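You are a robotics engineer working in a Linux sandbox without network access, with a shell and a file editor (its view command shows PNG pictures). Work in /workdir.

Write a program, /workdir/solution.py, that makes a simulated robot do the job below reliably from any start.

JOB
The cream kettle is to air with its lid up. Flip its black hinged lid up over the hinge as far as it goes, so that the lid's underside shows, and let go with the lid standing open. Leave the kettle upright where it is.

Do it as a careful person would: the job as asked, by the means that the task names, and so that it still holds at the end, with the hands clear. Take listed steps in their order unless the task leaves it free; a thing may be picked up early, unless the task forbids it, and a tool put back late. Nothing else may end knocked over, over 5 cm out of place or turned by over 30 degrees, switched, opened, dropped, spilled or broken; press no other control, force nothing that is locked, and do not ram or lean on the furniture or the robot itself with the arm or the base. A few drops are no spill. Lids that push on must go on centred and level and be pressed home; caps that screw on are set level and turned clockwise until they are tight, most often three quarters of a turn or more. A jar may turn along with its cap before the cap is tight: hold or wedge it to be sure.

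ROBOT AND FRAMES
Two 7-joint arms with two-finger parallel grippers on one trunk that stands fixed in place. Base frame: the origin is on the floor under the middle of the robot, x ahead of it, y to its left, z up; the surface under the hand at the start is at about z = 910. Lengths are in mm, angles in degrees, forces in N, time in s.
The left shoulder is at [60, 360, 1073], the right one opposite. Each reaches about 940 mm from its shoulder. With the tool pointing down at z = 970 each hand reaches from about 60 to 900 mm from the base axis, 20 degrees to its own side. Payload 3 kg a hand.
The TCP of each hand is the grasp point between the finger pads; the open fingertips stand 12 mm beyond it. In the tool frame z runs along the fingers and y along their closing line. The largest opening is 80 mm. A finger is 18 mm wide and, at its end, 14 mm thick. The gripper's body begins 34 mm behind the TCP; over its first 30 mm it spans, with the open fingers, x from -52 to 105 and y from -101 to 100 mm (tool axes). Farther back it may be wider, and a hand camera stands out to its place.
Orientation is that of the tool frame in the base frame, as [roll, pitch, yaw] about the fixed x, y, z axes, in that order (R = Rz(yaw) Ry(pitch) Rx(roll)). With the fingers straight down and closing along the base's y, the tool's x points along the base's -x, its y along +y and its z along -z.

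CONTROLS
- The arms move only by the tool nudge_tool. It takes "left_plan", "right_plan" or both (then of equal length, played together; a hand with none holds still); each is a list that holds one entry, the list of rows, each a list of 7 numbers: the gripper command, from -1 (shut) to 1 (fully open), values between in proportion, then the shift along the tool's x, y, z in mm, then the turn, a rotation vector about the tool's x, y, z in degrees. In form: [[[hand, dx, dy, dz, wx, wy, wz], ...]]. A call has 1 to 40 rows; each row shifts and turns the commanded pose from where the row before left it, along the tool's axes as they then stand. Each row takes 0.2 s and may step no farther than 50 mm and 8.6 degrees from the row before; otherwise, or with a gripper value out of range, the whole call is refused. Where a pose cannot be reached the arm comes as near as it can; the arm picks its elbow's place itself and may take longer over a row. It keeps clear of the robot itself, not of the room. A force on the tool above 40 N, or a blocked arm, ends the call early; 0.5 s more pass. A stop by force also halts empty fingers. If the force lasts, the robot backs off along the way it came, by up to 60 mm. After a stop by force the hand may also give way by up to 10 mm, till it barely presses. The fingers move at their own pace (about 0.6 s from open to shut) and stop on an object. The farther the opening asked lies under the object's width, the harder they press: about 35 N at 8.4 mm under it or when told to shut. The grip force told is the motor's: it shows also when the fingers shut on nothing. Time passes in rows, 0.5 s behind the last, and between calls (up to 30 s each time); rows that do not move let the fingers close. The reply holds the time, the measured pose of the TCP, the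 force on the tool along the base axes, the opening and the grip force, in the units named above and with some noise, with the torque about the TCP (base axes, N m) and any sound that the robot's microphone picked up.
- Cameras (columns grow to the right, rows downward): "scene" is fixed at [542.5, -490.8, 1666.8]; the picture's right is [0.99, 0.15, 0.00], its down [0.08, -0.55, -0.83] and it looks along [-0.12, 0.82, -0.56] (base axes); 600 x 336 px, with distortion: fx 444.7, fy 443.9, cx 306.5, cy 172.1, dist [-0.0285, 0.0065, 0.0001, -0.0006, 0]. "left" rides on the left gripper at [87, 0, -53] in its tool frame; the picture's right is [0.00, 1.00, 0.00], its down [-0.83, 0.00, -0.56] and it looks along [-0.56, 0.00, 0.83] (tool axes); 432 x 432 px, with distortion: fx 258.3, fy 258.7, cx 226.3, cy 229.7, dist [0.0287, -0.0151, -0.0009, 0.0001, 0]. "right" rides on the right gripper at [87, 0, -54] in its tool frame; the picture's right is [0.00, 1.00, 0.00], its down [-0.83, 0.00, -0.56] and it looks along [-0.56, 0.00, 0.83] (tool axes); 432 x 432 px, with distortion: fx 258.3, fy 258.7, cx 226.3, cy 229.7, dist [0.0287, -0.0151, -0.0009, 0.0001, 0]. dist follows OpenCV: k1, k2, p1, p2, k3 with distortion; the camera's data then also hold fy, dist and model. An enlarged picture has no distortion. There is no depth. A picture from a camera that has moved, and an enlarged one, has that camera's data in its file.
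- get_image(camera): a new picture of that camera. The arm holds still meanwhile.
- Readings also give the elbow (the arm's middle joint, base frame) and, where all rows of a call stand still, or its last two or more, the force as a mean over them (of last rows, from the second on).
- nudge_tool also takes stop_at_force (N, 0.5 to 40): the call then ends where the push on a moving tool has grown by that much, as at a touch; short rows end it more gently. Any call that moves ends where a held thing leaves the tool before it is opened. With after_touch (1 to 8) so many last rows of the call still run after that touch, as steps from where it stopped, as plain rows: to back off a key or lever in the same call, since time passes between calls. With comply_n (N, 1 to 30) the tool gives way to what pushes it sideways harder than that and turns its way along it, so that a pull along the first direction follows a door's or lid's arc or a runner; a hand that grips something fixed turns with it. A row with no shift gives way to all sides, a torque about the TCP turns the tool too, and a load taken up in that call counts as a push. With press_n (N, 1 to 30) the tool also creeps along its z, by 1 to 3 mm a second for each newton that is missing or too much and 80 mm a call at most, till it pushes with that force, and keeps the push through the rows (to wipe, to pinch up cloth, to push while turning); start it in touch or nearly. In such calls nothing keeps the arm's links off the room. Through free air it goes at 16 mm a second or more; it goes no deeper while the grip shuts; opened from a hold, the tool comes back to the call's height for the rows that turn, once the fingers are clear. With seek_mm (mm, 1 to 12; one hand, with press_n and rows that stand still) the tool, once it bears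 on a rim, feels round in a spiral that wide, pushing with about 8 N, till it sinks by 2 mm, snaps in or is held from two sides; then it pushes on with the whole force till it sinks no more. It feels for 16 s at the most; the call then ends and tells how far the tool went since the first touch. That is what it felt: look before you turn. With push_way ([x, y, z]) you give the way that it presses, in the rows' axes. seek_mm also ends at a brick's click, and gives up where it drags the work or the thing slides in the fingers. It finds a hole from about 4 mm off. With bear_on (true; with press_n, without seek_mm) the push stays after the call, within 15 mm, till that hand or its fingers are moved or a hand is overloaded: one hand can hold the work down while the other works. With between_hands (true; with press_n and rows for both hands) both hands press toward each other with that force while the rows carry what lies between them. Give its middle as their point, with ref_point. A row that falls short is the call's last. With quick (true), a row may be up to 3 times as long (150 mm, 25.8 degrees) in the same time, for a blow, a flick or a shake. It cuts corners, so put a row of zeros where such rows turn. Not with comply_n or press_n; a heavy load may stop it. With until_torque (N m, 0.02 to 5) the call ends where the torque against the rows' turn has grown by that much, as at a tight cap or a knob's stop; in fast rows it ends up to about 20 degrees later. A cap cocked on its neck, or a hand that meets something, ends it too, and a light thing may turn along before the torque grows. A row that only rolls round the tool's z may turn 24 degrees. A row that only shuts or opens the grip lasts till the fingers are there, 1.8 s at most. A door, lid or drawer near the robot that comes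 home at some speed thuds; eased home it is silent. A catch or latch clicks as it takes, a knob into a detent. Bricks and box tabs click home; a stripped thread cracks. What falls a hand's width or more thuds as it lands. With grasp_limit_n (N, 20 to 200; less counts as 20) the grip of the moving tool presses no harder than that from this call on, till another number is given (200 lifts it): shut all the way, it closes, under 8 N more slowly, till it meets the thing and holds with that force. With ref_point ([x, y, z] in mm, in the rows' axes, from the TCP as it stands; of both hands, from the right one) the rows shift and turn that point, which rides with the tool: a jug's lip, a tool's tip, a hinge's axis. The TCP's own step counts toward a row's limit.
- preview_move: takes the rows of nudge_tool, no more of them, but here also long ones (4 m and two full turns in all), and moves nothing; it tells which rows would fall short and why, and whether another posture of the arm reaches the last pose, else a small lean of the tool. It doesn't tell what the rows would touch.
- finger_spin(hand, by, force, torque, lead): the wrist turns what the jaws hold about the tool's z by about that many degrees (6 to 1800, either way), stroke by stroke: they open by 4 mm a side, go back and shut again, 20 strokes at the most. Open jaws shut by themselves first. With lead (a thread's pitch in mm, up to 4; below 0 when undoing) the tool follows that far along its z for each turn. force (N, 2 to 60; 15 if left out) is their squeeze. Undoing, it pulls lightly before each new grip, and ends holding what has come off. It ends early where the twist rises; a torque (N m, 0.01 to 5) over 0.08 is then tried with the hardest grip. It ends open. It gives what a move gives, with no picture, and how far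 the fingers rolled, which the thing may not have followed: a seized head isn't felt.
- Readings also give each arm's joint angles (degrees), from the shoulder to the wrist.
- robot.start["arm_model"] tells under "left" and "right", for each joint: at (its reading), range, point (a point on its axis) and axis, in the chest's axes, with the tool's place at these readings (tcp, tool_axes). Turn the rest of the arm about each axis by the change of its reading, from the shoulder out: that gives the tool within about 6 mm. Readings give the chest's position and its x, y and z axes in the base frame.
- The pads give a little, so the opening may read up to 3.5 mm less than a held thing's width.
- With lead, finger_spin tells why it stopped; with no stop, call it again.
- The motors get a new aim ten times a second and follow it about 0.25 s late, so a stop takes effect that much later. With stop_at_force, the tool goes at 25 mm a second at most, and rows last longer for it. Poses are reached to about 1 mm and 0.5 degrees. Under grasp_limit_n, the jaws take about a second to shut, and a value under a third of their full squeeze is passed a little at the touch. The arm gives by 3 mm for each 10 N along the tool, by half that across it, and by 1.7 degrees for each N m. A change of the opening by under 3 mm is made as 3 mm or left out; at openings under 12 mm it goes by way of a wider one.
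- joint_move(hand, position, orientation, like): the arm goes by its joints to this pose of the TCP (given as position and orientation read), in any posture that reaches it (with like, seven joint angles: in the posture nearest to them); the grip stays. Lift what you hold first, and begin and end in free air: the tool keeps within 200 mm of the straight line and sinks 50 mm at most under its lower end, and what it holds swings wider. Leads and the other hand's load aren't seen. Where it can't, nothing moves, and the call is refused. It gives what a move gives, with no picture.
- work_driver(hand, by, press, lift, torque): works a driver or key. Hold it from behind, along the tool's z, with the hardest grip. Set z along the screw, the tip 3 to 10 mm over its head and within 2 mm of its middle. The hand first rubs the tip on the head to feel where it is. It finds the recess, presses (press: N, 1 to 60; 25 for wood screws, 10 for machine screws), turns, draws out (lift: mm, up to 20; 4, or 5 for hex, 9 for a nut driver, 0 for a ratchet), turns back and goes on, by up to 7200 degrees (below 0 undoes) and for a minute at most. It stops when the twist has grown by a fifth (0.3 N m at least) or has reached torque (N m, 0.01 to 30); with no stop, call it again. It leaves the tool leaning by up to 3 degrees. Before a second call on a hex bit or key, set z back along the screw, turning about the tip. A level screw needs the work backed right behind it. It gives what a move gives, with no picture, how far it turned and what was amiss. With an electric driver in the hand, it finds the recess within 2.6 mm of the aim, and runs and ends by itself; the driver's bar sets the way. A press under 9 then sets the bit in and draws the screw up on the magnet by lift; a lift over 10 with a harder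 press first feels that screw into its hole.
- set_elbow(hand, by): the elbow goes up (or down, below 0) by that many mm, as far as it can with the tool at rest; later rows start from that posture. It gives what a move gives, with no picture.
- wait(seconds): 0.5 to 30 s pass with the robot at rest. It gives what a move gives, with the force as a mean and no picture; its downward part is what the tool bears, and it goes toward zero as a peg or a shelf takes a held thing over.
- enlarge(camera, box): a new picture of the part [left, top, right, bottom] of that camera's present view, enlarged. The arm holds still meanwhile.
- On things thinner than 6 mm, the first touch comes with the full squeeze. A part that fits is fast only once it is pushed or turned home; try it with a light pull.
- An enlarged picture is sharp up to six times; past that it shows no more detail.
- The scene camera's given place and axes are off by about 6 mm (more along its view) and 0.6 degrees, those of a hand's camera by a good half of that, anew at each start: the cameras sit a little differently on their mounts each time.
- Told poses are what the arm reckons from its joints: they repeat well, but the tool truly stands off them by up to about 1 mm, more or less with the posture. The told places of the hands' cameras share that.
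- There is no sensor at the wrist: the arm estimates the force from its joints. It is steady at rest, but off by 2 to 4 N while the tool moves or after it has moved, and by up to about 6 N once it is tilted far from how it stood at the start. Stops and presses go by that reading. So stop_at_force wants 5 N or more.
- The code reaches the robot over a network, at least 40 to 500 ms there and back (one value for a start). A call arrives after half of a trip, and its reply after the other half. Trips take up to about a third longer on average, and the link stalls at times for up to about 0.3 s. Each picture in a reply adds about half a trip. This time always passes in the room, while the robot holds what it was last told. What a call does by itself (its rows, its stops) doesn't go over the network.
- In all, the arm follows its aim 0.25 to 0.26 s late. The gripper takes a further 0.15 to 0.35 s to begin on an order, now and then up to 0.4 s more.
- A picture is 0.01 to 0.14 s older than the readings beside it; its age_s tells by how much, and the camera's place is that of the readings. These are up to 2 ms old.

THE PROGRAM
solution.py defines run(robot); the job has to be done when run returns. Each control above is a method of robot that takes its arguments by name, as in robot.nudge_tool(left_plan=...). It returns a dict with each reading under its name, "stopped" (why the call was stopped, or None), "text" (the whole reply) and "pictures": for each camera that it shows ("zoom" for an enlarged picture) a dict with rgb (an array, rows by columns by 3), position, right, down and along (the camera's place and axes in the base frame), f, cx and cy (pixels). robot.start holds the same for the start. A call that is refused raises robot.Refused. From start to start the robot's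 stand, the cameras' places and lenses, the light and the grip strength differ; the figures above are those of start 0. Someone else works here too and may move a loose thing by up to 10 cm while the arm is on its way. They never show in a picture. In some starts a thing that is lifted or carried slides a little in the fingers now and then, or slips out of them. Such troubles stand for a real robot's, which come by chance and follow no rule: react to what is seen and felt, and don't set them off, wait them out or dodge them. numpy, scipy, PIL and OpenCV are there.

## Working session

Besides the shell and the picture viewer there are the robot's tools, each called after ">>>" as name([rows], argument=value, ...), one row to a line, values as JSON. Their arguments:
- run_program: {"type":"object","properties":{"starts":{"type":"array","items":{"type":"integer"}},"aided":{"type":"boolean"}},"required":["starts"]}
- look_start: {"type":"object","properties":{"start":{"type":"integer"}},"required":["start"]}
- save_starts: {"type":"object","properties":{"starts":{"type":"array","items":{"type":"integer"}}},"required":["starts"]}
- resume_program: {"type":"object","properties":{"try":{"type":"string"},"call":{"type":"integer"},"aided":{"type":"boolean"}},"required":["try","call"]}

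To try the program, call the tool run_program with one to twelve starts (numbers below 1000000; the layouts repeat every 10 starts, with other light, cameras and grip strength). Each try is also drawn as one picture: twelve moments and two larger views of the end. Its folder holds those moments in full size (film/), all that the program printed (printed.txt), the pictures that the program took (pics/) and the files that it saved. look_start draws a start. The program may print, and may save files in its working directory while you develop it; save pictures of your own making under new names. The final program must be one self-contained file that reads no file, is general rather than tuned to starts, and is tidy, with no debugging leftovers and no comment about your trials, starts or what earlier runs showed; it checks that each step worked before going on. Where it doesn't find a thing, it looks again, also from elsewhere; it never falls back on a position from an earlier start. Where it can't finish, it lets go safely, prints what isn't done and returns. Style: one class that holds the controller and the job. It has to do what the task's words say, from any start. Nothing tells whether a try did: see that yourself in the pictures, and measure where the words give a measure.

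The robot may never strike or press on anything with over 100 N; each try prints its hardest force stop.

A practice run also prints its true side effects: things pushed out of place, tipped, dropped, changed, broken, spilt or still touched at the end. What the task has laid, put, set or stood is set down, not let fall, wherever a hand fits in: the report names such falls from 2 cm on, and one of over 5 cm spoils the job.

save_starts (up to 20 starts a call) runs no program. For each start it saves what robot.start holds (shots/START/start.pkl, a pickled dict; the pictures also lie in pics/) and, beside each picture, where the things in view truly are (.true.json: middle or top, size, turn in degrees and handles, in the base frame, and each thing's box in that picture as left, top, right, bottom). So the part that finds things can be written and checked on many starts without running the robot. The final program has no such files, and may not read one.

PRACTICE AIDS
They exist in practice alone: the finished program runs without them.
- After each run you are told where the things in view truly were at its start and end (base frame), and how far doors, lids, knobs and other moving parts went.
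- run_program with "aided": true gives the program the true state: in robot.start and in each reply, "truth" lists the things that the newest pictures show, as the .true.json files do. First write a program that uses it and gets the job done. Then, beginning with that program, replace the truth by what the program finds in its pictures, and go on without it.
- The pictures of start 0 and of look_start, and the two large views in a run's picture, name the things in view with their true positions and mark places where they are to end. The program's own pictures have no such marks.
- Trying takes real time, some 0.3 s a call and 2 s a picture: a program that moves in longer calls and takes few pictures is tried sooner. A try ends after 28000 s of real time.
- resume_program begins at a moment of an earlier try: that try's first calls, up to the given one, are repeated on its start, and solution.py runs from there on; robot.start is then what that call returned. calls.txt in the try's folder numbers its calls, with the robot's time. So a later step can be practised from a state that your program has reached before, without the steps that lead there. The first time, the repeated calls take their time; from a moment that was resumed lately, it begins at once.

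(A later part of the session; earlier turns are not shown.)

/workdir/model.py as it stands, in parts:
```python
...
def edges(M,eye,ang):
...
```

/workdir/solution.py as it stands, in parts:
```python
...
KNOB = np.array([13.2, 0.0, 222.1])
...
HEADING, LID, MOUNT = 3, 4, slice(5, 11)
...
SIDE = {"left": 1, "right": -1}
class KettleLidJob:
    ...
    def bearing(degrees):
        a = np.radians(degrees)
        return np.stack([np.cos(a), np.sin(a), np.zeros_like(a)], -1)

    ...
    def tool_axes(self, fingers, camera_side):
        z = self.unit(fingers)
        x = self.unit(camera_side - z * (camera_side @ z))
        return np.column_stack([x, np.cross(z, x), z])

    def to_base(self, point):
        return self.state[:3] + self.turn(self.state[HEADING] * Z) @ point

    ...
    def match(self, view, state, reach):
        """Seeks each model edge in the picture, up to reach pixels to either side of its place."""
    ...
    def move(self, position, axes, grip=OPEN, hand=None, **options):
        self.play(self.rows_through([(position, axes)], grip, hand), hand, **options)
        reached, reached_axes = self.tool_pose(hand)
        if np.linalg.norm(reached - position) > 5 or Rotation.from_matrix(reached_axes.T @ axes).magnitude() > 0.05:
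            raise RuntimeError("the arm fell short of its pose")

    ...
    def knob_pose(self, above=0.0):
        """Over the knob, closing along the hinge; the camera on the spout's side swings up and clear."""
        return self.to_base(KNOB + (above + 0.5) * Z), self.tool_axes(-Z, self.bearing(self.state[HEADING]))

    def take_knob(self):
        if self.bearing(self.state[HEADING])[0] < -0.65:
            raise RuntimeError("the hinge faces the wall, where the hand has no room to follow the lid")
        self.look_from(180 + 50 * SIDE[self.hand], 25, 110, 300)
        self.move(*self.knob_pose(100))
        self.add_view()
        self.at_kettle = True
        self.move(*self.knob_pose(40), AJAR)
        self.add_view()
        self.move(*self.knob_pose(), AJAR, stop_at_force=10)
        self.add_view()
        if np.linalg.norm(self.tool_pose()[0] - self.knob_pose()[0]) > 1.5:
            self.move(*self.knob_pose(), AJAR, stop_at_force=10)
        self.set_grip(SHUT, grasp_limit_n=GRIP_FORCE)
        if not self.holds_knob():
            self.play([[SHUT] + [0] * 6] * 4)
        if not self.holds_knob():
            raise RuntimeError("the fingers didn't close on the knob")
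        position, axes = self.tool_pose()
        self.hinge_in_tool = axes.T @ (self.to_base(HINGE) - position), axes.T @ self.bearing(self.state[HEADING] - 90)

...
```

```bash
cd /workdir; python3 - <<'EOF'
s=open('sol_v2.py').read()
old='''        """Over the knob, closing along the hinge; the camera on the spout's side swings up and clear."""
        return self.to_base(KNOB + (above + 0.5) * Z), self.tool_axes(-Z, self.bearing(self.state[HEADING]))
'''
new='''        """Over the round knob, with the camera on the spout's side so that it swings up and clear.

        The hand is rolled a little toward the robot, which keeps the wrist off the end of its range.
        """
        roll = np.clip(110 - np.degrees(np.arccos(self.bearing(self.state[HEADING])[0])), 0, 35)
        camera_side = self.bearing(self.state[HEADING] - SIDE[self.hand] * roll)
        return self.to_base(KNOB + (above + 0.5) * Z), self.tool_axes(-Z, camera_side)
'''
assert old in s; s=s.replace(old,new)
old2="self.move(*self.knob_pose(100))"; assert old2 in s; s=s.replace(old2,"self.move(*self.knob_pose(80))")
open('sol_v3.py','w').write(s)
EOF
cat dbg_tail.py
cat > diag_tail.py <<'EOF'

class Diag(KettleLidJob):
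    def play(s, rows, hand=None, **o):
        try: super().play(rows,hand,**o)
        finally:
            h=hand or s.hand
            print(h,len(rows),'pos',s.reading[h+'_position'],'J',s.reading[h+'_joint angles'],'elbow',s.reading[h+'_elbow'],'F',s.reading[h+'_wrist_force'],'w',s.reading[h+'_width'])
    def lid_angle(s,v,st):
        a=super().lid_angle(v,st); print('  lid',a); return a
    def fit(s,v,st):
        r=super().fit(v,st); print('  support',round(r[1],2)); return r
    def misfit(s,v,st):
        r=super().misfit(v,st); s.worst=max(getattr(s,'worst',0),r); return r
def run(robot):
    j=Diag(robot); j.run(); print('worst misfit',j.worst,np.round(j.state,1).tolist())
EOF
cat sol_v3.py diag_tail.py > solution.py
```

```text
class Dbg(KettleLidJob):
    log=''
    def add_view(s):
        super().add_view(); s.log+=' %.2f/%.2f'%(s.views[-1].edges.hit.mean(),max(s.misfit(v,s.state) for v in s.views))
    def lid_angle(s,v,st):
        a=super().lid_angle(v,st); t=st.copy(); t[LID]=a or 0; e=s.match(v,t,3); s.log+=' lid%s(%.2f,%d)'%(a,e.hit[e.on_lid].mean(),e.on_lid.sum()); return a
    def swing(s,by):
        s.log+=' F0%s'%s.reading[s.hand+'_wrist_force']
        super().swing(by); s.log+=' swing%.0f F%s w%s'%(by,s.reading[s.hand+'_wrist_force'],s.reading[s.hand+'_width'])
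def run(robot):
    j=Dbg(robot); j.run(); print(j.log,np.round(j.state,1).tolist())
```

>>> run_program(starts=[40,41,42,46])

```text
start 40: the program ran to its end; ended at 55 s after 23 calls; force stops 0; side effects: none; picture: runs/013_start40/film.png
truly, at the start (base frame, mm): kettle lid middle [589.0, 65.0, 1125.0], turned to -0.0 degrees (shut 0.0, open 82.0); tea infuser middle [488.0, -180.0, 965.0], turned 90.0 degrees; dial middle [348.0, -200.0, 958.0], turned to 0.0 degrees (shut 0.0, open 355.0); tumbler middle [728.0, 110.0, 1706.0], turned 90.0 degrees; kettle base plug middle [830.0, -190.0, 1090.0], turned -90.0 degrees; kettle middle [588.0, 37.0, 1024.0], turned -90.0 degrees; kitchen timer middle [348.0, -200.0, 927.0], turned -90.0 degrees; kettle switch middle [491.0, 13.0, 948.0], turned to 0.0 degrees (shut 0.0, open 14.0)
truly, at the end (base frame, mm): kettle lid middle [589.0, 15.0, 1182.0], turned to 82.0 degrees (shut 0.0, open 82.0); kettle middle [588.0, 36.0, 1024.0], turned -90.0 degrees; kettle switch middle [492.0, 12.0, 948.0], turned to 0.0 degrees (shut 0.0, open 14.0); dial middle [348.0, -200.0, 958.0], turned to 0.0 degrees (shut 0.0, open 355.0); tea infuser middle [488.0, -180.0, 965.0], turned 90.0 degrees; kitchen timer middle [348.0, -200.0, 927.0], turned -90.0 degrees; kettle base middle [588.0, 68.0, 921.0], turned -90.0 degrees; kettle base plug middle [830.0, -190.0, 1090.0], turned -90.0 degrees
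truly, parts that move: kettle lid turns from 0 (shut) to 82 (open) degrees: -0 at the start, -0 to 82 on the way, 82 at the end; dial turns from 0 (shut) to 355 (open) degrees: 0 at the start, 0 to 0 on the way, 0 at the end; kettle switch turns from 0 (shut) to 14 (open) degrees: 0 at the start, 0 to 0 on the way, 0 at the end
  support 0.17
  support 0.16
  support 0.16
  support 0.11
  support 0.11
  support 0.11
  support 0.12
  support 0.12
  support 0.17
  support 0.08
  support 0.12
  support 0.12
  support 0.62
  support 0.62
  support 0.62
left 7 pos [379.3, 399.1, 1355.9] J [5.5, -35.4, -7.1, 109.2, -4.3, 105.9, -1.5] elbow [-55.1, 381.0, 1378.0] F [0.9, -0.3, 1.6] w 80.0
right 10 pos [490.5, 67.8, 1283.0] J [25.9, 12.9, 23.0, 71.5, -5.0, 96.6, 47.7] elbow [176.0, -268.0, 1364.0] F [1.7, 0.1, 1.2] w 80.0
  support 0.73
  support 0.73
  support 0.73
right 8 pos [411.8, 66.6, 1199.9] J [25.2, -16.5, 30.7, 125.8, -38.9, 48.2, 78.0] elbow [22.0, -331.0, 1396.1] F [1.1, 0.7, -1.0] w 80.0
  support 0.78
  lid 0.0
right 9 pos [519.0, 150.0, 1227.2] J [40.5, 38.0, 31.5, 45.1, -43.1, 109.1, 106.5] elbow [222.2, -164.9, 1278.9] F [0.9, -1.0, 1.5] w 80.0
  support 0.74
right 6 pos [586.9, 81.8, 1229.9] J [20.0, 33.7, 35.7, 51.8, -19.4, 99.3, 117.5] elbow [260.9, -236.0, 1298.9] F [1.8, 0.0, 0.5] w 80.0
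  support 0.7
right 3 pos [587.5, 81.1, 1188.5] J [16.1, 30.0, 36.0, 64.4, -17.0, 90.3, 118.3] elbow [253.9, -254.1, 1313.2] F [1.0, 0.5, -1.8] w 56.0
  support 0.64
right 3 pos [587.3, 81.5, 1149.5] J [14.4, 28.7, 35.7, 72.3, -16.3, 83.8, 118.2] elbow [252.1, -261.0, 1317.9] F [0.0, -1.2, 0.3] w 56.0
  support 0.43
right 1 pos [587.3, 81.7, 1149.5] J [14.5, 28.8, 35.6, 72.2, -16.4, 83.8, 118.2] elbow [252.1, -261.0, 1317.9] F [-0.2, -0.9, 0.3] w 23.0
right 29 pos [588.1, -6.6, 1203.2] J [-28.7, 4.6, 49.2, 115.6, 89.6, 66.6, 42.2] elbow [159.0, -343.0, 1383.9] F [-1.0, -2.8, -5.3] w 23.0
  lid 82.0
right 1 pos [588.0, -6.4, 1203.2] J [-28.7, 4.6, 49.2, 115.6, 89.6, 66.6, 42.2] elbow [159.0, -343.0, 1383.9] F [0.5, -3.1, 0.3] w 56.0
right 4 pos [587.7, -96.2, 1216.0] J [-34.5, -1.7, 42.2, 119.1, 87.4, 80.0, 42.9] elbow [133.9, -344.0, 1391.1] F [2.7, -1.9, 0.8] w 56.0
  support 0.64
  lid 82.0
right 16 pos [448.5, -96.5, 1286.8] J [-29.6, -25.0, 48.7, 101.8, 18.6, 95.4, 17.8] elbow [16.9, -264.0, 1382.0] F [1.2, -1.4, -0.5] w 80.0
Done: the kettle's lid stands open at its stop and the hands are clear.
worst misfit 0.5676587066773129 [587.5, 68.0, 926.4, 90.3, 0.0, 2.4, -1.4, 4.8, -0.0, -0.1, 0.3]

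start 41: the program ran to its end; ended at 46 s after 23 calls; force stops 0; side effects: none; picture: runs/013_start41/film.png
truly, at the start (base frame, mm): kettle lid middle [589.0, 15.0, 1125.0], turned to -0.0 degrees (shut 0.0, open 82.0); dial middle [348.0, -250.0, 958.0], turned to 0.0 degrees (shut 0.0, open 355.0); tea infuser middle [488.0, -230.0, 965.0], turned 90.0 degrees; kettle middle [588.0, -13.0, 1024.0], turned -90.0 degrees; kettle switch middle [491.0, -37.0, 948.0], turned to 0.0 degrees (shut 0.0, open 14.0); kitchen timer middle [348.0, -250.0, 927.0], turned -90.0 degrees; kettle base plug middle [830.0, -240.0, 1090.0], turned -90.0 degrees
truly, at the end (base frame, mm): kettle lid middle [589.0, -35.0, 1182.0], turned to 82.0 degrees (shut 0.0, open 82.0); kettle middle [588.0, -14.0, 1024.0], turned -90.0 degrees; kettle switch middle [492.0, -38.0, 948.0], turned to 0.0 degrees (shut 0.0, open 14.0); dial middle [348.0, -250.0, 958.0], turned to 0.0 degrees (shut 0.0, open 355.0); tea infuser middle [488.0, -230.0, 965.0], turned 90.0 degrees; kitchen timer middle [348.0, -250.0, 927.0], turned -90.0 degrees; kettle base middle [588.0, 18.0, 921.0], turned -90.0 degrees; kettle base plug middle [830.0, -240.0, 1090.0], turned -90.0 degrees
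truly, parts that move: kettle lid turns from 0 (shut) to 82 (open) degrees: -0 at the start, -0 to 82 on the way, 82 at the end; dial turns from 0 (shut) to 355 (open) degrees: 0 at the start, 0 to 0 on the way, 0 at the end; kettle switch turns from 0 (shut) to 14 (open) degrees: 0 at the start, 0 to 0 on the way, 0 at the end
  support 0.71
  support 0.71
  support 0.71
  support 0.67
  support 0.67
  support 0.67
left 8 pos [379.8, 345.8, 1355.9] J [9.4, -35.3, -3.9, 109.3, -2.3, 105.9, 5.5] elbow [-52.7, 384.0, 1378.1] F [0.5, 0.4, 0.2] w 79.9
right 8 pos [487.1, 15.5, 1285.4] J [20.8, 4.2, 21.8, 81.9, -1.6, 94.3, 42.4] elbow [142.0, -295.9, 1383.1] F [-0.8, 0.7, 0.5] w 79.9
  support 0.52
  support 0.71
  support 0.71
right 8 pos [411.4, 17.3, 1196.2] J [17.7, -26.4, 32.9, 134.8, -30.7, 41.6, 70.2] elbow [-28.2, -341.0, 1387.0] F [-0.5, 0.1, 0.0] w 79.9
  support 0.79
  lid 0.0
right 9 pos [518.7, 100.0, 1225.6] J [23.1, 26.7, 43.4, 66.9, -41.4, 101.9, 109.1] elbow [218.1, -231.2, 1328.0] F [-0.1, 1.3, 0.7] w 79.9
  support 0.71
right 6 pos [587.9, 30.0, 1229.7] J [6.0, 25.3, 43.3, 67.2, -17.1, 93.6, 115.5] elbow [242.0, -284.0, 1333.1] F [-0.7, 0.7, 0.7] w 79.9
  support 0.71
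right 3 pos [587.4, 31.0, 1188.0] J [3.9, 23.4, 43.0, 76.1, -15.8, 86.5, 115.6] elbow [236.9, -292.2, 1339.2] F [-1.1, 1.5, 0.9] w 55.9
  support 0.56
right 3 pos [587.7, 31.3, 1148.5] J [2.8, 22.7, 42.4, 82.7, -15.5, 80.4, 115.2] elbow [235.1, -295.9, 1341.0] F [-1.0, -0.1, 1.3] w 55.9
  support 0.45
right 1 pos [587.8, 31.5, 1148.4] J [1.0, 23.4, 44.9, 82.7, -16.7, 80.6, 115.9] elbow [238.1, -299.0, 1340.1] F [0.9, 0.2, 0.5] w 22.9
right 29 pos [588.0, -56.7, 1202.3] J [-32.3, 1.1, 45.7, 118.4, 88.6, 74.1, 41.7] elbow [145.9, -344.1, 1388.1] F [0.3, 2.7, -5.6] w 22.9
  lid 82.0
right 1 pos [588.0, -56.7, 1202.3] J [-32.3, 1.2, 45.7, 118.4, 88.5, 74.1, 41.7] elbow [145.9, -344.1, 1388.1] F [1.0, 0.6, 0.5] w 55.9
right 5 pos [587.4, -146.8, 1215.4] J [-37.3, -2.5, 38.4, 119.8, 84.6, 86.0, 42.3] elbow [131.9, -350.1, 1390.8] F [1.6, 0.2, 1.4] w 55.9
  support 0.63
  lid 82.0
right 16 pos [447.7, -146.5, 1287.1] J [-31.4, -30.0, 43.4, 106.2, 20.4, 96.3, 10.3] elbow [-1.2, -256.1, 1377.3] F [-0.6, 1.3, -0.2] w 79.9
Done: the kettle's lid stands open at its stop and the hands are clear.
worst misfit 0.6424457047455243 [587.5, 17.6, 925.8, 90.0, 0.0, 1.4, 0.8, -0.3, 0.1, -0.1, 0.1]

start 42: the program ran to its end; ended at 45 s after 23 calls; force stops 0; side effects: none; picture: runs/013_start42/film.png
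truly, at the start (base frame, mm): kettle lid middle [589.0, -35.0, 1125.0], turned to -0.0 degrees (shut 0.0, open 82.0)
truly, at the end (base frame, mm): kettle lid middle [589.0, -85.0, 1182.0], turned to 81.9 degrees (shut 0.0, open 82.0); kettle middle [588.0, -63.0, 1024.0], turned -90.0 degrees; kettle switch middle [492.0, -87.0, 948.0], turned to 0.0 degrees (shut 0.0, open 14.0); dial middle [348.0, -300.0, 958.0], turned to 0.0 degrees (shut 0.0, open 355.0); tea infuser middle [488.0, -280.0, 965.0], turned 90.0 degrees; kitchen timer middle [348.0, -300.0, 927.0], turned -90.0 degrees; kettle base middle [588.0, -32.0, 921.0], turned -90.0 degrees; kettle base plug middle [830.0, -290.0, 1090.0], turned -90.0 degrees
truly, parts that move: kettle lid turns from 0 (shut) to 82 (open) degrees: -0 at the start, -0 to 82 on the way, 81.9 at the end; kettle switch turns from 0 (shut) to 14 (open) degrees: 0 at the start, 0 to 0 on the way, 0 at the end; dial turns from 0 (shut) to 355 (open) degrees: 0 at the start, 0 to 0 on the way, 0 at the end
  support 0.66
  support 0.66
  support 0.66
  support 0.62
  support 0.62
  support 0.62
left 6 pos [379.5, 299.3, 1355.2] J [4.9, -34.5, 3.4, 108.9, 2.0, 105.5, 8.3] elbow [-50.8, 364.9, 1380.0] F [-0.2, -1.9, 2.5] w 80.0
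right 9 pos [483.8, -31.0, 1287.7] J [14.8, -2.7, 22.3, 89.5, 1.0, 92.9, 36.9] elbow [111.9, -314.2, 1392.0] F [-1.2, 0.1, -0.5] w 80.0
  support 0.71
  support 0.71
  support 0.71
right 8 pos [408.1, -29.5, 1199.6] J [12.0, -36.2, 34.1, 141.9, -19.5, 37.8, 59.0] elbow [-78.3, -341.9, 1367.9] F [-0.8, -0.4, -0.8] w 80.0
  support 0.78
  lid 0.0
right 9 pos [518.1, 52.6, 1227.6] J [4.7, 20.7, 57.7, 79.2, -40.7, 98.2, 108.7] elbow [207.0, -277.8, 1353.0] F [0.2, 0.0, -3.4] w 80.0
  support 0.71
right 6 pos [586.9, -18.9, 1229.9] J [-12.6, 21.7, 58.6, 77.1, -18.3, 91.0, 114.0] elbow [228.0, -326.1, 1351.1] F [-1.2, 3.9, -1.3] w 80.0
  support 0.59
right 3 pos [587.7, -18.2, 1189.7] J [-14.4, 20.6, 58.1, 84.2, -17.4, 84.8, 113.4] elbow [224.9, -330.0, 1353.1] F [-1.3, 1.2, -0.1] w 56.0
  support 0.51
right 3 pos [586.8, -18.8, 1150.1] J [-15.4, 19.8, 57.2, 90.9, -17.2, 78.5, 114.0] elbow [222.2, -333.0, 1355.0] F [-1.5, 2.6, 0.1] w 56.0
  support 0.44
right 1 pos [587.6, -18.7, 1150.4] J [-15.3, 19.9, 57.2, 90.7, -17.3, 78.6, 114.1] elbow [222.0, -332.0, 1354.9] F [1.1, 3.0, 0.9] w 22.9
right 29 pos [587.8, -107.5, 1202.6] J [-50.5, -1.5, 56.8, 120.2, 87.2, 81.0, 41.5] elbow [137.0, -345.1, 1390.0] F [-3.3, 1.9, -3.6] w 22.9
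  lid 83.0
right 1 pos [587.8, -107.6, 1202.6] J [-50.5, -1.5, 56.8, 120.2, 87.2, 81.0, 41.5] elbow [137.2, -344.0, 1390.1] F [-2.6, 1.0, 2.4] w 55.9
right 4 pos [587.7, -196.7, 1216.8] J [-54.5, -2.9, 49.0, 119.5, 82.3, 92.0, 42.3] elbow [133.1, -355.0, 1390.9] F [-3.9, 2.1, 0.3] w 55.9
  support 0.63
  lid 82.0
right 16 pos [447.3, -196.6, 1285.5] J [-45.7, -39.8, 44.7, 109.4, 27.0, 99.8, -3.6] elbow [-7.9, -206.9, 1353.0] F [-0.5, 1.2, -0.5] w 80.0
Done: the kettle's lid stands open at its stop and the hands are clear.
worst misfit 0.8786211712247814 [587.5, -32.0, 927.2, 89.9, 0.0, -1.3, 1.1, 4.6, -0.3, 0.0, 0.0]

start 46: the program ran to its end; ended at 47 s after 23 calls; force stops 0; side effects: none; picture: runs/013_start46/film.png
truly, at the start (base frame, mm): kettle lid middle [589.0, 65.0, 1125.0], turned to -0.0 degrees (shut 0.0, open 82.0); dial middle [348.0, -200.0, 958.0], turned to 0.0 degrees (shut 0.0, open 355.0); tea infuser middle [488.0, -180.0, 965.0], turned 90.0 degrees; kettle middle [588.0, 37.0, 1024.0], turned -90.0 degrees; kettle switch middle [491.0, 13.0, 948.0], turned to 0.0 degrees (shut 0.0, open 14.0)
truly, at the end (base frame, mm): kettle lid middle [589.0, 15.0, 1182.0], turned to 81.8 degrees (shut 0.0, open 82.0); kettle middle [588.0, 37.0, 1024.0], turned -90.0 degrees; kettle switch middle [492.0, 12.0, 948.0], turned to 0.0 degrees (shut 0.0, open 14.0); dial middle [348.0, -200.0, 958.0], turned to 0.0 degrees (shut 0.0, open 355.0); tea infuser middle [488.0, -180.0, 965.0], turned 90.0 degrees; kitchen timer middle [348.0, -200.0, 927.0], turned -90.0 degrees; kettle base middle [588.0, 68.0, 921.0], turned -90.0 degrees; kettle base plug middle [830.0, -190.0, 1090.0], turned -90.0 degrees
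truly, parts that move: kettle lid turns from 0 (shut) to 82 (open) degrees: -0 at the start, -0 to 81.8 on the way, 81.8 at the end; dial turns from 0 (shut) to 355 (open) degrees: 0 at the start, 0 to 0 on the way, 0 at the end; kettle switch turns from 0 (shut) to 14 (open) degrees: 0 at the start, 0 to 0 on the way, 0 at the end
  support 0.62
  support 0.61
  support 0.61
  support 0.68
  support 0.68
  support 0.68
left 9 pos [379.6, 398.9, 1356.7] J [2.8, -35.1, -5.6, 109.0, -3.3, 106.0, -2.8] elbow [-54.0, 374.0, 1379.0] F [-1.0, -0.5, 0.5] w 79.9
right 10 pos [481.1, 68.6, 1288.6] J [24.0, 12.0, 25.8, 71.9, -5.4, 97.1, 48.5] elbow [171.9, -271.1, 1367.0] F [1.0, -1.1, -0.5] w 79.9
  support 0.7
  support 0.7
  support 0.7
right 8 pos [410.2, 72.9, 1196.3] J [22.8, -15.9, 33.6, 125.2, -38.7, 48.3, 78.8] elbow [23.0, -326.1, 1396.0] F [-1.3, -0.1, -0.1] w 79.9
  support 0.78
  lid 0.0
right 9 pos [518.1, 155.9, 1226.9] J [41.5, 40.4, 33.0, 41.4, -45.6, 110.8, 106.2] elbow [222.9, -155.1, 1269.0] F [1.7, -0.6, -0.3] w 79.9
  support 0.69
right 6 pos [588.3, 81.7, 1229.7] J [18.9, 35.1, 38.6, 50.5, -21.3, 100.3, 118.2] elbow [265.1, -235.0, 1295.1] F [0.0, -0.6, -1.2] w 79.9
  support 0.62
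right 3 pos [587.7, 80.9, 1188.9] J [14.3, 30.8, 39.1, 64.3, -19.0, 90.7, 118.9] elbow [257.0, -256.0, 1311.9] F [0.1, -0.3, 0.9] w 55.9
  support 0.55
right 3 pos [587.7, 81.4, 1148.6] J [12.5, 29.8, 38.7, 71.8, -18.0, 84.5, 119.2] elbow [257.2, -263.9, 1315.1] F [1.4, 0.4, 2.0] w 55.9
  support 0.45
right 1 pos [587.8, 81.6, 1148.7] J [12.6, 29.9, 38.7, 71.7, -18.1, 84.7, 119.2] elbow [257.1, -262.9, 1315.0] F [2.3, 0.4, 1.7] w 22.9
right 29 pos [587.4, -5.4, 1202.3] J [-30.7, 4.9, 51.4, 115.7, 89.5, 66.4, 41.7] elbow [160.0, -344.0, 1384.2] F [-1.9, 1.7, -6.0] w 22.9
  lid 82.0
right 1 pos [587.4, -5.4, 1202.4] J [-30.7, 4.9, 51.4, 115.6, 89.4, 66.4, 41.7] elbow [160.0, -343.8, 1382.9] F [-0.9, 0.6, -0.2] w 55.9
right 5 pos [587.5, -95.4, 1215.3] J [-36.5, -1.6, 44.3, 119.0, 87.5, 80.0, 42.5] elbow [134.1, -344.0, 1391.1] F [-0.7, -0.3, 0.6] w 55.9
  support 0.63
  lid 82.0
right 16 pos [448.1, -95.1, 1287.1] J [-31.7, -26.3, 49.8, 101.7, 20.1, 95.7, 17.0] elbow [15.0, -257.9, 1379.9] F [1.4, 0.6, -0.6] w 79.9
Done: the kettle's lid stands open at its stop and the hands are clear.
worst misfit 0.6678452576334293 [587.7, 68.2, 926.6, 89.9, 0.0, -3.7, 2.0, -0.5, 0.1, -0.1, -0.1]
```

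```bash
cd /workdir; sed -i 's/np.clip(110 - np.degrees/np.clip(120 - np.degrees/' sol_v3.py; grep -n "roll" sol_v3.py
cat > diag_tail.py <<'EOF'

class Diag(KettleLidJob):
    j7=-999; log=''
    def play(s, rows, hand=None, **o):
        try: super().play(rows,hand,**o)
        finally: s.j7=max(s.j7,s.reading['right_joint angles'][6])
    def add_view(s):
        super().add_view(); s.log+=' %.2f/%.2f'%(s.views[-1].edges.hit.mean(),max(s.misfit(v,s.state) for v in s.views))
    def lid_angle(s,v,st):
        a=super().lid_angle(v,st); t=st.copy(); t[LID]=a or 0; e=s.match(v,t,3); s.log+=' lid%s(%.2f,%d)'%(a,e.hit[e.on_lid].mean(),e.on_lid.sum()); return a
    def swing(s,by):
        super().swing(by); s.log+=' swing%.0f F%s w%s'%(by,s.reading[s.hand+'_wrist_force'],s.reading[s.hand+'_width'])
def run(robot):
    j=Diag(robot); j.run(); print('J7max',j.j7,j.log,np.round(j.state,1).tolist())
EOF
cat sol_v3.py diag_tail.py > solution.py
```

```text
40:    """Controller, vision and job."""
413:        The hand is rolled a little toward the robot, which keeps the wrist off the end of its range.
415:        roll = np.clip(120 - np.degrees(np.arccos(self.bearing(self.state[HEADING])[0])), 0, 35)
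416:        camera_side = self.bearing(self.state[HEADING] - SIDE[self.hand] * roll)
```

>>> run_program(starts=[43,44,45,47,48,49])

```text
start 43: the program ran to its end; ended at 41 s after 23 calls; force stops 0; side effects: none; picture: runs/014_start43/film.png
truly, at the start (base frame, mm): kettle lid middle [589.0, 65.0, 1125.0], turned to -0.0 degrees (shut 0.0, open 82.0); dial middle [348.0, -200.0, 958.0], turned to 0.0 degrees (shut 0.0, open 355.0); kettle middle [588.0, 37.0, 1024.0], turned -90.0 degrees; tumbler middle [728.0, 110.0, 1706.0], turned 90.0 degrees; tea infuser middle [488.0, -180.0, 965.0], turned 90.0 degrees
truly, at the end (base frame, mm): kettle lid middle [589.0, 14.0, 1182.0], turned to 82.0 degrees (shut 0.0, open 82.0); kettle middle [589.0, 36.0, 1024.0], turned -90.0 degrees; kettle switch middle [492.0, 12.0, 948.0], turned to 0.0 degrees (shut 0.0, open 14.0); dial middle [348.0, -200.0, 958.0], turned to 0.0 degrees (shut 0.0, open 355.0); tea infuser middle [488.0, -180.0, 965.0], turned 90.0 degrees; kitchen timer middle [348.0, -200.0, 927.0], turned -90.0 degrees; kettle base middle [588.0, 68.0, 921.0], turned -90.0 degrees; kettle base plug middle [830.0, -190.0, 1090.0], turned -90.0 degrees
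truly, parts that move: kettle lid turns from 0 (shut) to 82 (open) degrees: -0 at the start, -0 to 82 on the way, 82 at the end; dial turns from 0 (shut) to 355 (open) degrees: 0 at the start, 0 to 0 on the way, 0 at the end; kettle switch turns from 0 (shut) to 14 (open) degrees: 0 at the start, 0 to 0 on the way, 0 at the end
Done: the kettle's lid stands open at its stop and the hands are clear.
J7max 109.0  0.77/0.49 lid0.0(0.64,79) 0.66/0.53 0.51/0.82 0.49/0.84 0.49/0.88 swing82 F[1.6, 5.4, -13.5] w23.0 lid82.0(0.29,110) lid80.0(0.67,96) [588.2, 67.7, 926.6, 90.0, -0.0, 0.2, 0.3, -4.5, 0.0, 0.1, -0.1]

start 44: the program ran to its end; ended at 40 s after 23 calls; force stops 0; side effects: none; picture: runs/014_start44/film.png
truly, at the start (base frame, mm): kettle lid middle [589.0, 15.0, 1125.0], turned to -0.0 degrees (shut 0.0, open 82.0)
truly, at the end (base frame, mm): kettle lid middle [589.0, -35.0, 1182.0], turned to 82.0 degrees (shut 0.0, open 82.0); kettle middle [588.0, -13.0, 1024.0], turned -90.0 degrees; kettle switch middle [491.0, -37.0, 948.0], turned to 0.0 degrees (shut 0.0, open 14.0); dial middle [348.0, -250.0, 958.0], turned to 0.0 degrees (shut 0.0, open 355.0); tea infuser middle [488.0, -230.0, 965.0], turned 90.0 degrees; kitchen timer middle [348.0, -250.0, 927.0], turned -90.0 degrees; kettle base middle [588.0, 18.0, 921.0], turned -90.0 degrees; kettle base plug middle [830.0, -240.0, 1090.0], turned -90.0 degrees
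truly, parts that move: kettle lid turns from 0 (shut) to 82 (open) degrees: -0 at the start, -0 to 82 on the way, 82 at the end; kettle switch turns from 0 (shut) to 14 (open) degrees: 0 at the start, 0 to 0 on the way, 0 at the end; dial turns from 0 (shut) to 355 (open) degrees: 0 at the start, 0 to 0 on the way, 0 at the end
Done: the kettle's lid stands open at its stop and the hands are clear.
J7max 109.0  0.77/0.64 lid0.0(0.63,79) 0.73/0.60 0.58/0.68 0.55/0.71 0.50/0.74 swing82 F[0.3, -2.0, -5.1] w23.0 lid81.0(0.28,110) lid82.0(0.74,96) [587.7, 19.2, 926.2, 89.9, 0.0, 3.0, 0.4, -2.0, -0.1, -0.1, 0.1]

start 45: the program ran to its end; ended at 49 s after 23 calls; force stops 0; side effects: none; picture: runs/014_start45/film.png
truly, at the start (base frame, mm): kettle lid middle [589.0, -35.0, 1125.0], turned to -0.0 degrees (shut 0.0, open 82.0); kettle middle [588.0, -63.0, 1024.0], turned -90.0 degrees
truly, at the end (base frame, mm): kettle lid middle [589.0, -85.0, 1182.0], turned to 82.0 degrees (shut 0.0, open 82.0); kettle middle [589.0, -63.0, 1024.0], turned -90.0 degrees; kettle switch middle [492.0, -88.0, 948.0], turned to 0.0 degrees (shut 0.0, open 14.0); dial middle [348.0, -300.0, 958.0], turned to 0.0 degrees (shut 0.0, open 355.0); tea infuser middle [488.0, -280.0, 965.0], turned 90.0 degrees; kitchen timer middle [348.0, -300.0, 927.0], turned -90.0 degrees; kettle base middle [588.0, -32.0, 921.0], turned -90.0 degrees; kettle base plug middle [830.0, -290.0, 1090.0], turned -90.0 degrees
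truly, parts that move: kettle lid turns from 0 (shut) to 82 (open) degrees: -0 at the start, -0 to 82 on the way, 82 at the end; kettle switch turns from 0 (shut) to 14 (open) degrees: 0 at the start, 0 to 0 on the way, 0 at the end; dial turns from 0 (shut) to 355 (open) degrees: 0 at the start, 0 to 0 on the way, 0 at the end
Done: the kettle's lid stands open at its stop and the hands are clear.
J7max 107.0  0.77/0.48 lid0.0(0.62,79) 0.64/0.49 0.54/0.76 0.47/0.78 0.49/0.78 swing82 F[-1.3, 0.4, -2.7] w23.0 lid81.0(0.31,112) lid81.0(0.77,96) [588.2, -31.4, 926.6, 89.9, 0.0, -1.3, -1.6, 6.3, 0.6, -0.2, -0.5]

start 47: the program ran to its end; ended at 45 s after 23 calls; force stops 0; side effects: none; picture: runs/014_start47/film.png
truly, at the start (base frame, mm): kettle lid middle [589.0, 15.0, 1125.0], turned to -0.0 degrees (shut 0.0, open 82.0); dial middle [348.0, -250.0, 958.0], turned to 0.0 degrees (shut 0.0, open 355.0); tea infuser middle [488.0, -230.0, 965.0], turned 90.0 degrees; kettle middle [588.0, -13.0, 1024.0], turned -90.0 degrees; kettle switch middle [491.0, -37.0, 948.0], turned to 0.0 degrees (shut 0.0, open 14.0)
truly, at the end (base frame, mm): kettle lid middle [588.0, -35.0, 1182.0], turned to 81.8 degrees (shut 0.0, open 82.0); kettle middle [587.0, -14.0, 1024.0], turned -90.0 degrees; kettle switch middle [491.0, -38.0, 948.0], turned to 0.0 degrees (shut 0.0, open 14.0); dial middle [348.0, -250.0, 958.0], turned to 0.0 degrees (shut 0.0, open 355.0); tea infuser middle [488.0, -230.0, 965.0], turned 90.0 degrees; kitchen timer middle [348.0, -250.0, 927.0], turned -90.0 degrees; kettle base middle [588.0, 18.0, 921.0], turned -90.0 degrees; kettle base plug middle [830.0, -240.0, 1090.0], turned -90.0 degrees
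truly, parts that move: kettle lid turns from 0 (shut) to 82 (open) degrees: -0 at the start, -0 to 81.9 on the way, 81.8 at the end; dial turns from 0 (shut) to 355 (open) degrees: 0 at the start, 0 to 0 on the way, 0 at the end; kettle switch turns from 0 (shut) to 14 (open) degrees: 0 at the start, 0 to 0 on the way, 0 at the end
Done: the kettle's lid stands open at its stop and the hands are clear.
J7max 108.8  0.77/0.51 lid0.0(0.61,79) 0.74/0.82 0.52/0.96 0.54/0.98 0.53/1.11 swing82 F[2.3, 0.2, -8.7] w23.1 lid82.0(0.35,112) lid82.0(0.77,96) [587.2, 16.9, 926.1, 90.1, -0.0, -3.4, -1.4, 0.7, -0.2, 0.2, -0.5]

start 48: the program ran to its end; ended at 49 s after 23 calls; force stops 0; side effects: none; picture: runs/014_start48/film.png
truly, at the start (base frame, mm): kettle lid middle [589.0, -35.0, 1125.0], turned to -0.0 degrees (shut 0.0, open 82.0); kettle base plug middle [830.0, -290.0, 1090.0], turned -90.0 degrees; tea infuser middle [488.0, -280.0, 965.0], turned 90.0 degrees; dial middle [348.0, -300.0, 958.0], turned to 0.0 degrees (shut 0.0, open 355.0)
truly, at the end (base frame, mm): kettle lid middle [589.0, -85.0, 1182.0], turned to 81.7 degrees (shut 0.0, open 82.0); kettle middle [588.0, -64.0, 1024.0], turned -90.0 degrees; kettle switch middle [492.0, -88.0, 948.0], turned to 0.0 degrees (shut 0.0, open 14.0); dial middle [348.0, -300.0, 958.0], turned to 0.0 degrees (shut 0.0, open 355.0); tea infuser middle [488.0, -280.0, 965.0], turned 90.0 degrees; kitchen timer middle [348.0, -300.0, 927.0], turned -90.0 degrees; kettle base middle [588.0, -32.0, 921.0], turned -90.0 degrees; kettle base plug middle [830.0, -290.0, 1090.0], turned -90.0 degrees
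truly, parts that move: kettle lid turns from 0 (shut) to 82 (open) degrees: -0 at the start, -0 to 82 on the way, 81.7 at the end; dial turns from 0 (shut) to 355 (open) degrees: 0 at the start, 0 to 0 on the way, 0 at the end; kettle switch turns from 0 (shut) to 14 (open) degrees: 0 at the start, 0 to 0 on the way, 0 at the end
Done: the kettle's lid stands open at its stop and the hands are clear.
J7max 107.9  0.78/0.51 lid0.0(0.64,79) 0.69/0.51 0.56/0.66 0.52/0.71 0.51/0.74 swing82 F[-0.4, -1.6, -5.6] w23.1 lid82.0(0.29,110) lid81.0(0.73,96) [588.3, -33.0, 926.6, 90.1, -0.0, 1.5, 1.0, -2.5, 0.2, 0.1, -0.1]

start 49: the program ran to its end; ended at 47 s after 23 calls; force stops 0; side effects: none; picture: runs/014_start49/film.png
truly, at the start (base frame, mm): kettle lid middle [589.0, 65.0, 1125.0], turned to -0.0 degrees (shut 0.0, open 82.0); canister middle [728.0, -270.0, 1727.0], turned -90.0 degrees; dial middle [348.0, -200.0, 958.0], turned to 0.0 degrees (shut 0.0, open 355.0)
truly, at the end (base frame, mm): kettle lid middle [589.0, 15.0, 1182.0], turned to 81.7 degrees (shut 0.0, open 82.0); kettle middle [588.0, 36.0, 1024.0], turned -90.0 degrees; kettle switch middle [492.0, 11.0, 948.0], turned to 0.0 degrees (shut 0.0, open 14.0); dial middle [348.0, -200.0, 958.0], turned to 0.0 degrees (shut 0.0, open 355.0); tea infuser middle [488.0, -180.0, 965.0], turned 90.0 degrees; kitchen timer middle [348.0, -200.0, 927.0], turned -90.0 degrees; kettle base middle [588.0, 68.0, 921.0], turned -90.0 degrees; kettle base plug middle [830.0, -190.0, 1090.0], turned -90.0 degrees
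truly, parts that move: kettle lid turns from 0 (shut) to 82 (open) degrees: -0 at the start, -0 to 81.8 on the way, 81.7 at the end; dial turns from 0 (shut) to 355 (open) degrees: 0 at the start, 0 to 0 on the way, 0 at the end; kettle switch turns from 0 (shut) to 14 (open) degrees: 0 at the start, 0 to 0 on the way, 0 at the end
Done: the kettle's lid stands open at its stop and the hands are clear.
J7max 107.5  0.79/0.53 lid0.0(0.65,79) 0.68/0.56 0.52/0.58 0.49/0.55 0.40/0.53 swing82 F[-1.4, 2.1, -4.7] w23.0 lid82.0(0.28,112) lid81.0(0.75,96) [587.6, 67.4, 926.5, 90.3, -0.0, 1.1, 1.1, 6.8, 0.1, 0.3, -0.2]
```

View /workdir/runs/014_start43/film.png

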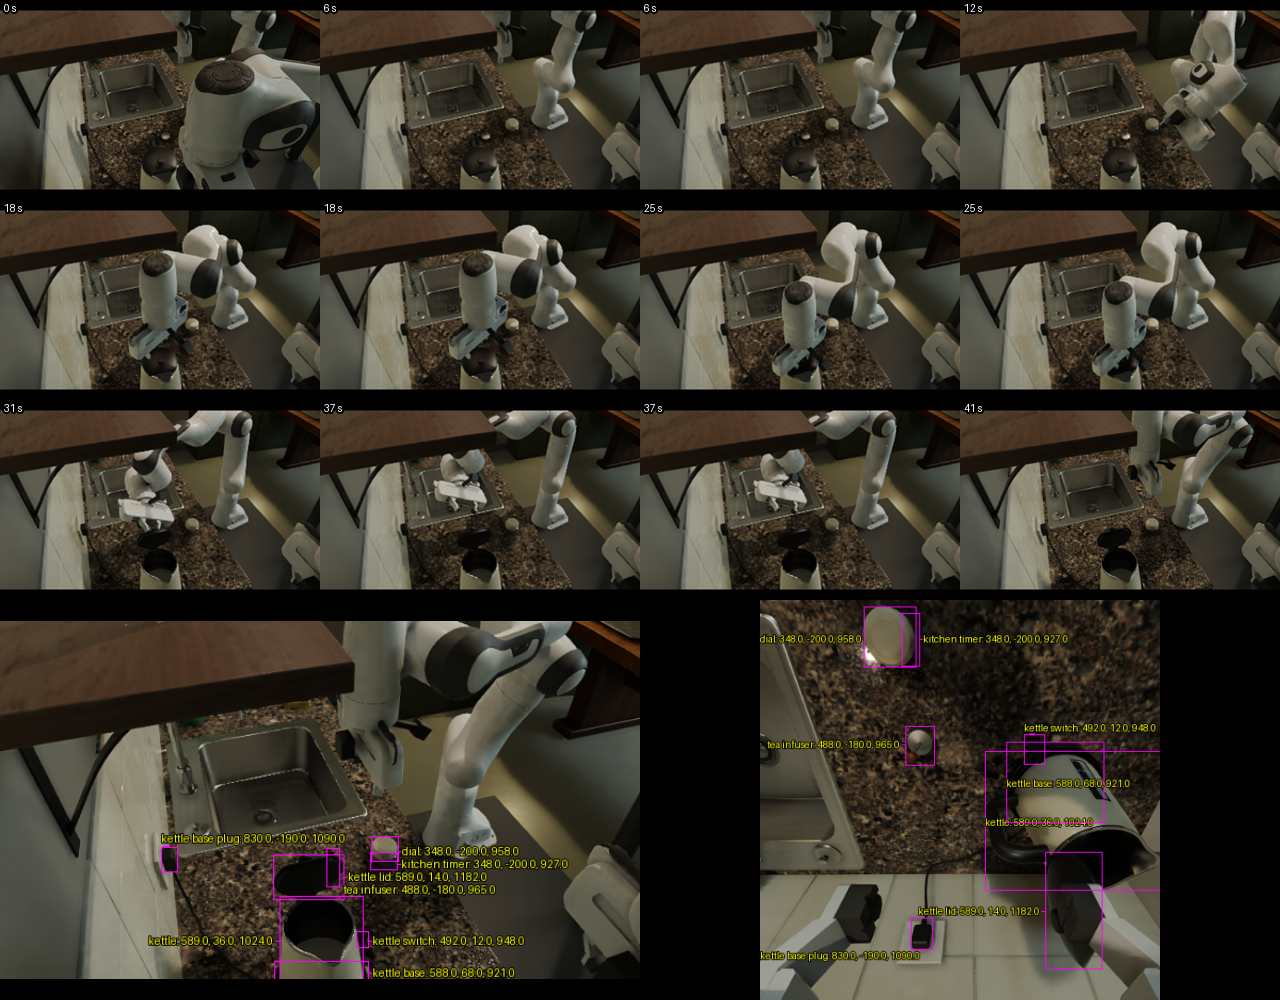

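```bash
cd /workdir; ls runs/014_start43/film runs/014_start43/pics; cat runs/014_start43/calls.txt | tail -12
```

```text
runs/014_start43/film:
00_0s.png
01_6s.png
02_6s.png
03_12s.png
04_18s.png
05_18s.png
06_25s.png
07_25s.png
08_31s.png
09_37s.png
10_37s.png
11_41s.png

runs/014_start43/pics:
000_left.json
000_left.png
000_right.json
000_right.png
000_scene.json
000_scene.png
001_right.json
001_right.png
002_left.json
002_left.png
006_right.json
006_right.png
009_right.json
009_right.png
011_right.json
011_right.png
014_right.json
014_right.png
016_right.json
016_right.png
018_right.json
018_right.png
023_right.json
023_right.png
028_right.json
028_right.png
12 19.4 s nudge_tool
13 19.5 s get_image
14 22.2 s nudge_tool
15 22.3 s get_image
16 24.7 s nudge_tool
17 31.1 s nudge_tool
18 31.2 s get_image
19 33.7 s nudge_tool
20 35.1 s nudge_tool
21 36.7 s wait
22 36.8 s get_image
23 41.4 s nudge_tool
```

```bash
cd /workdir; cat sol_v3.py fault_tail.py > solution.py
```

```text
(no output)
```

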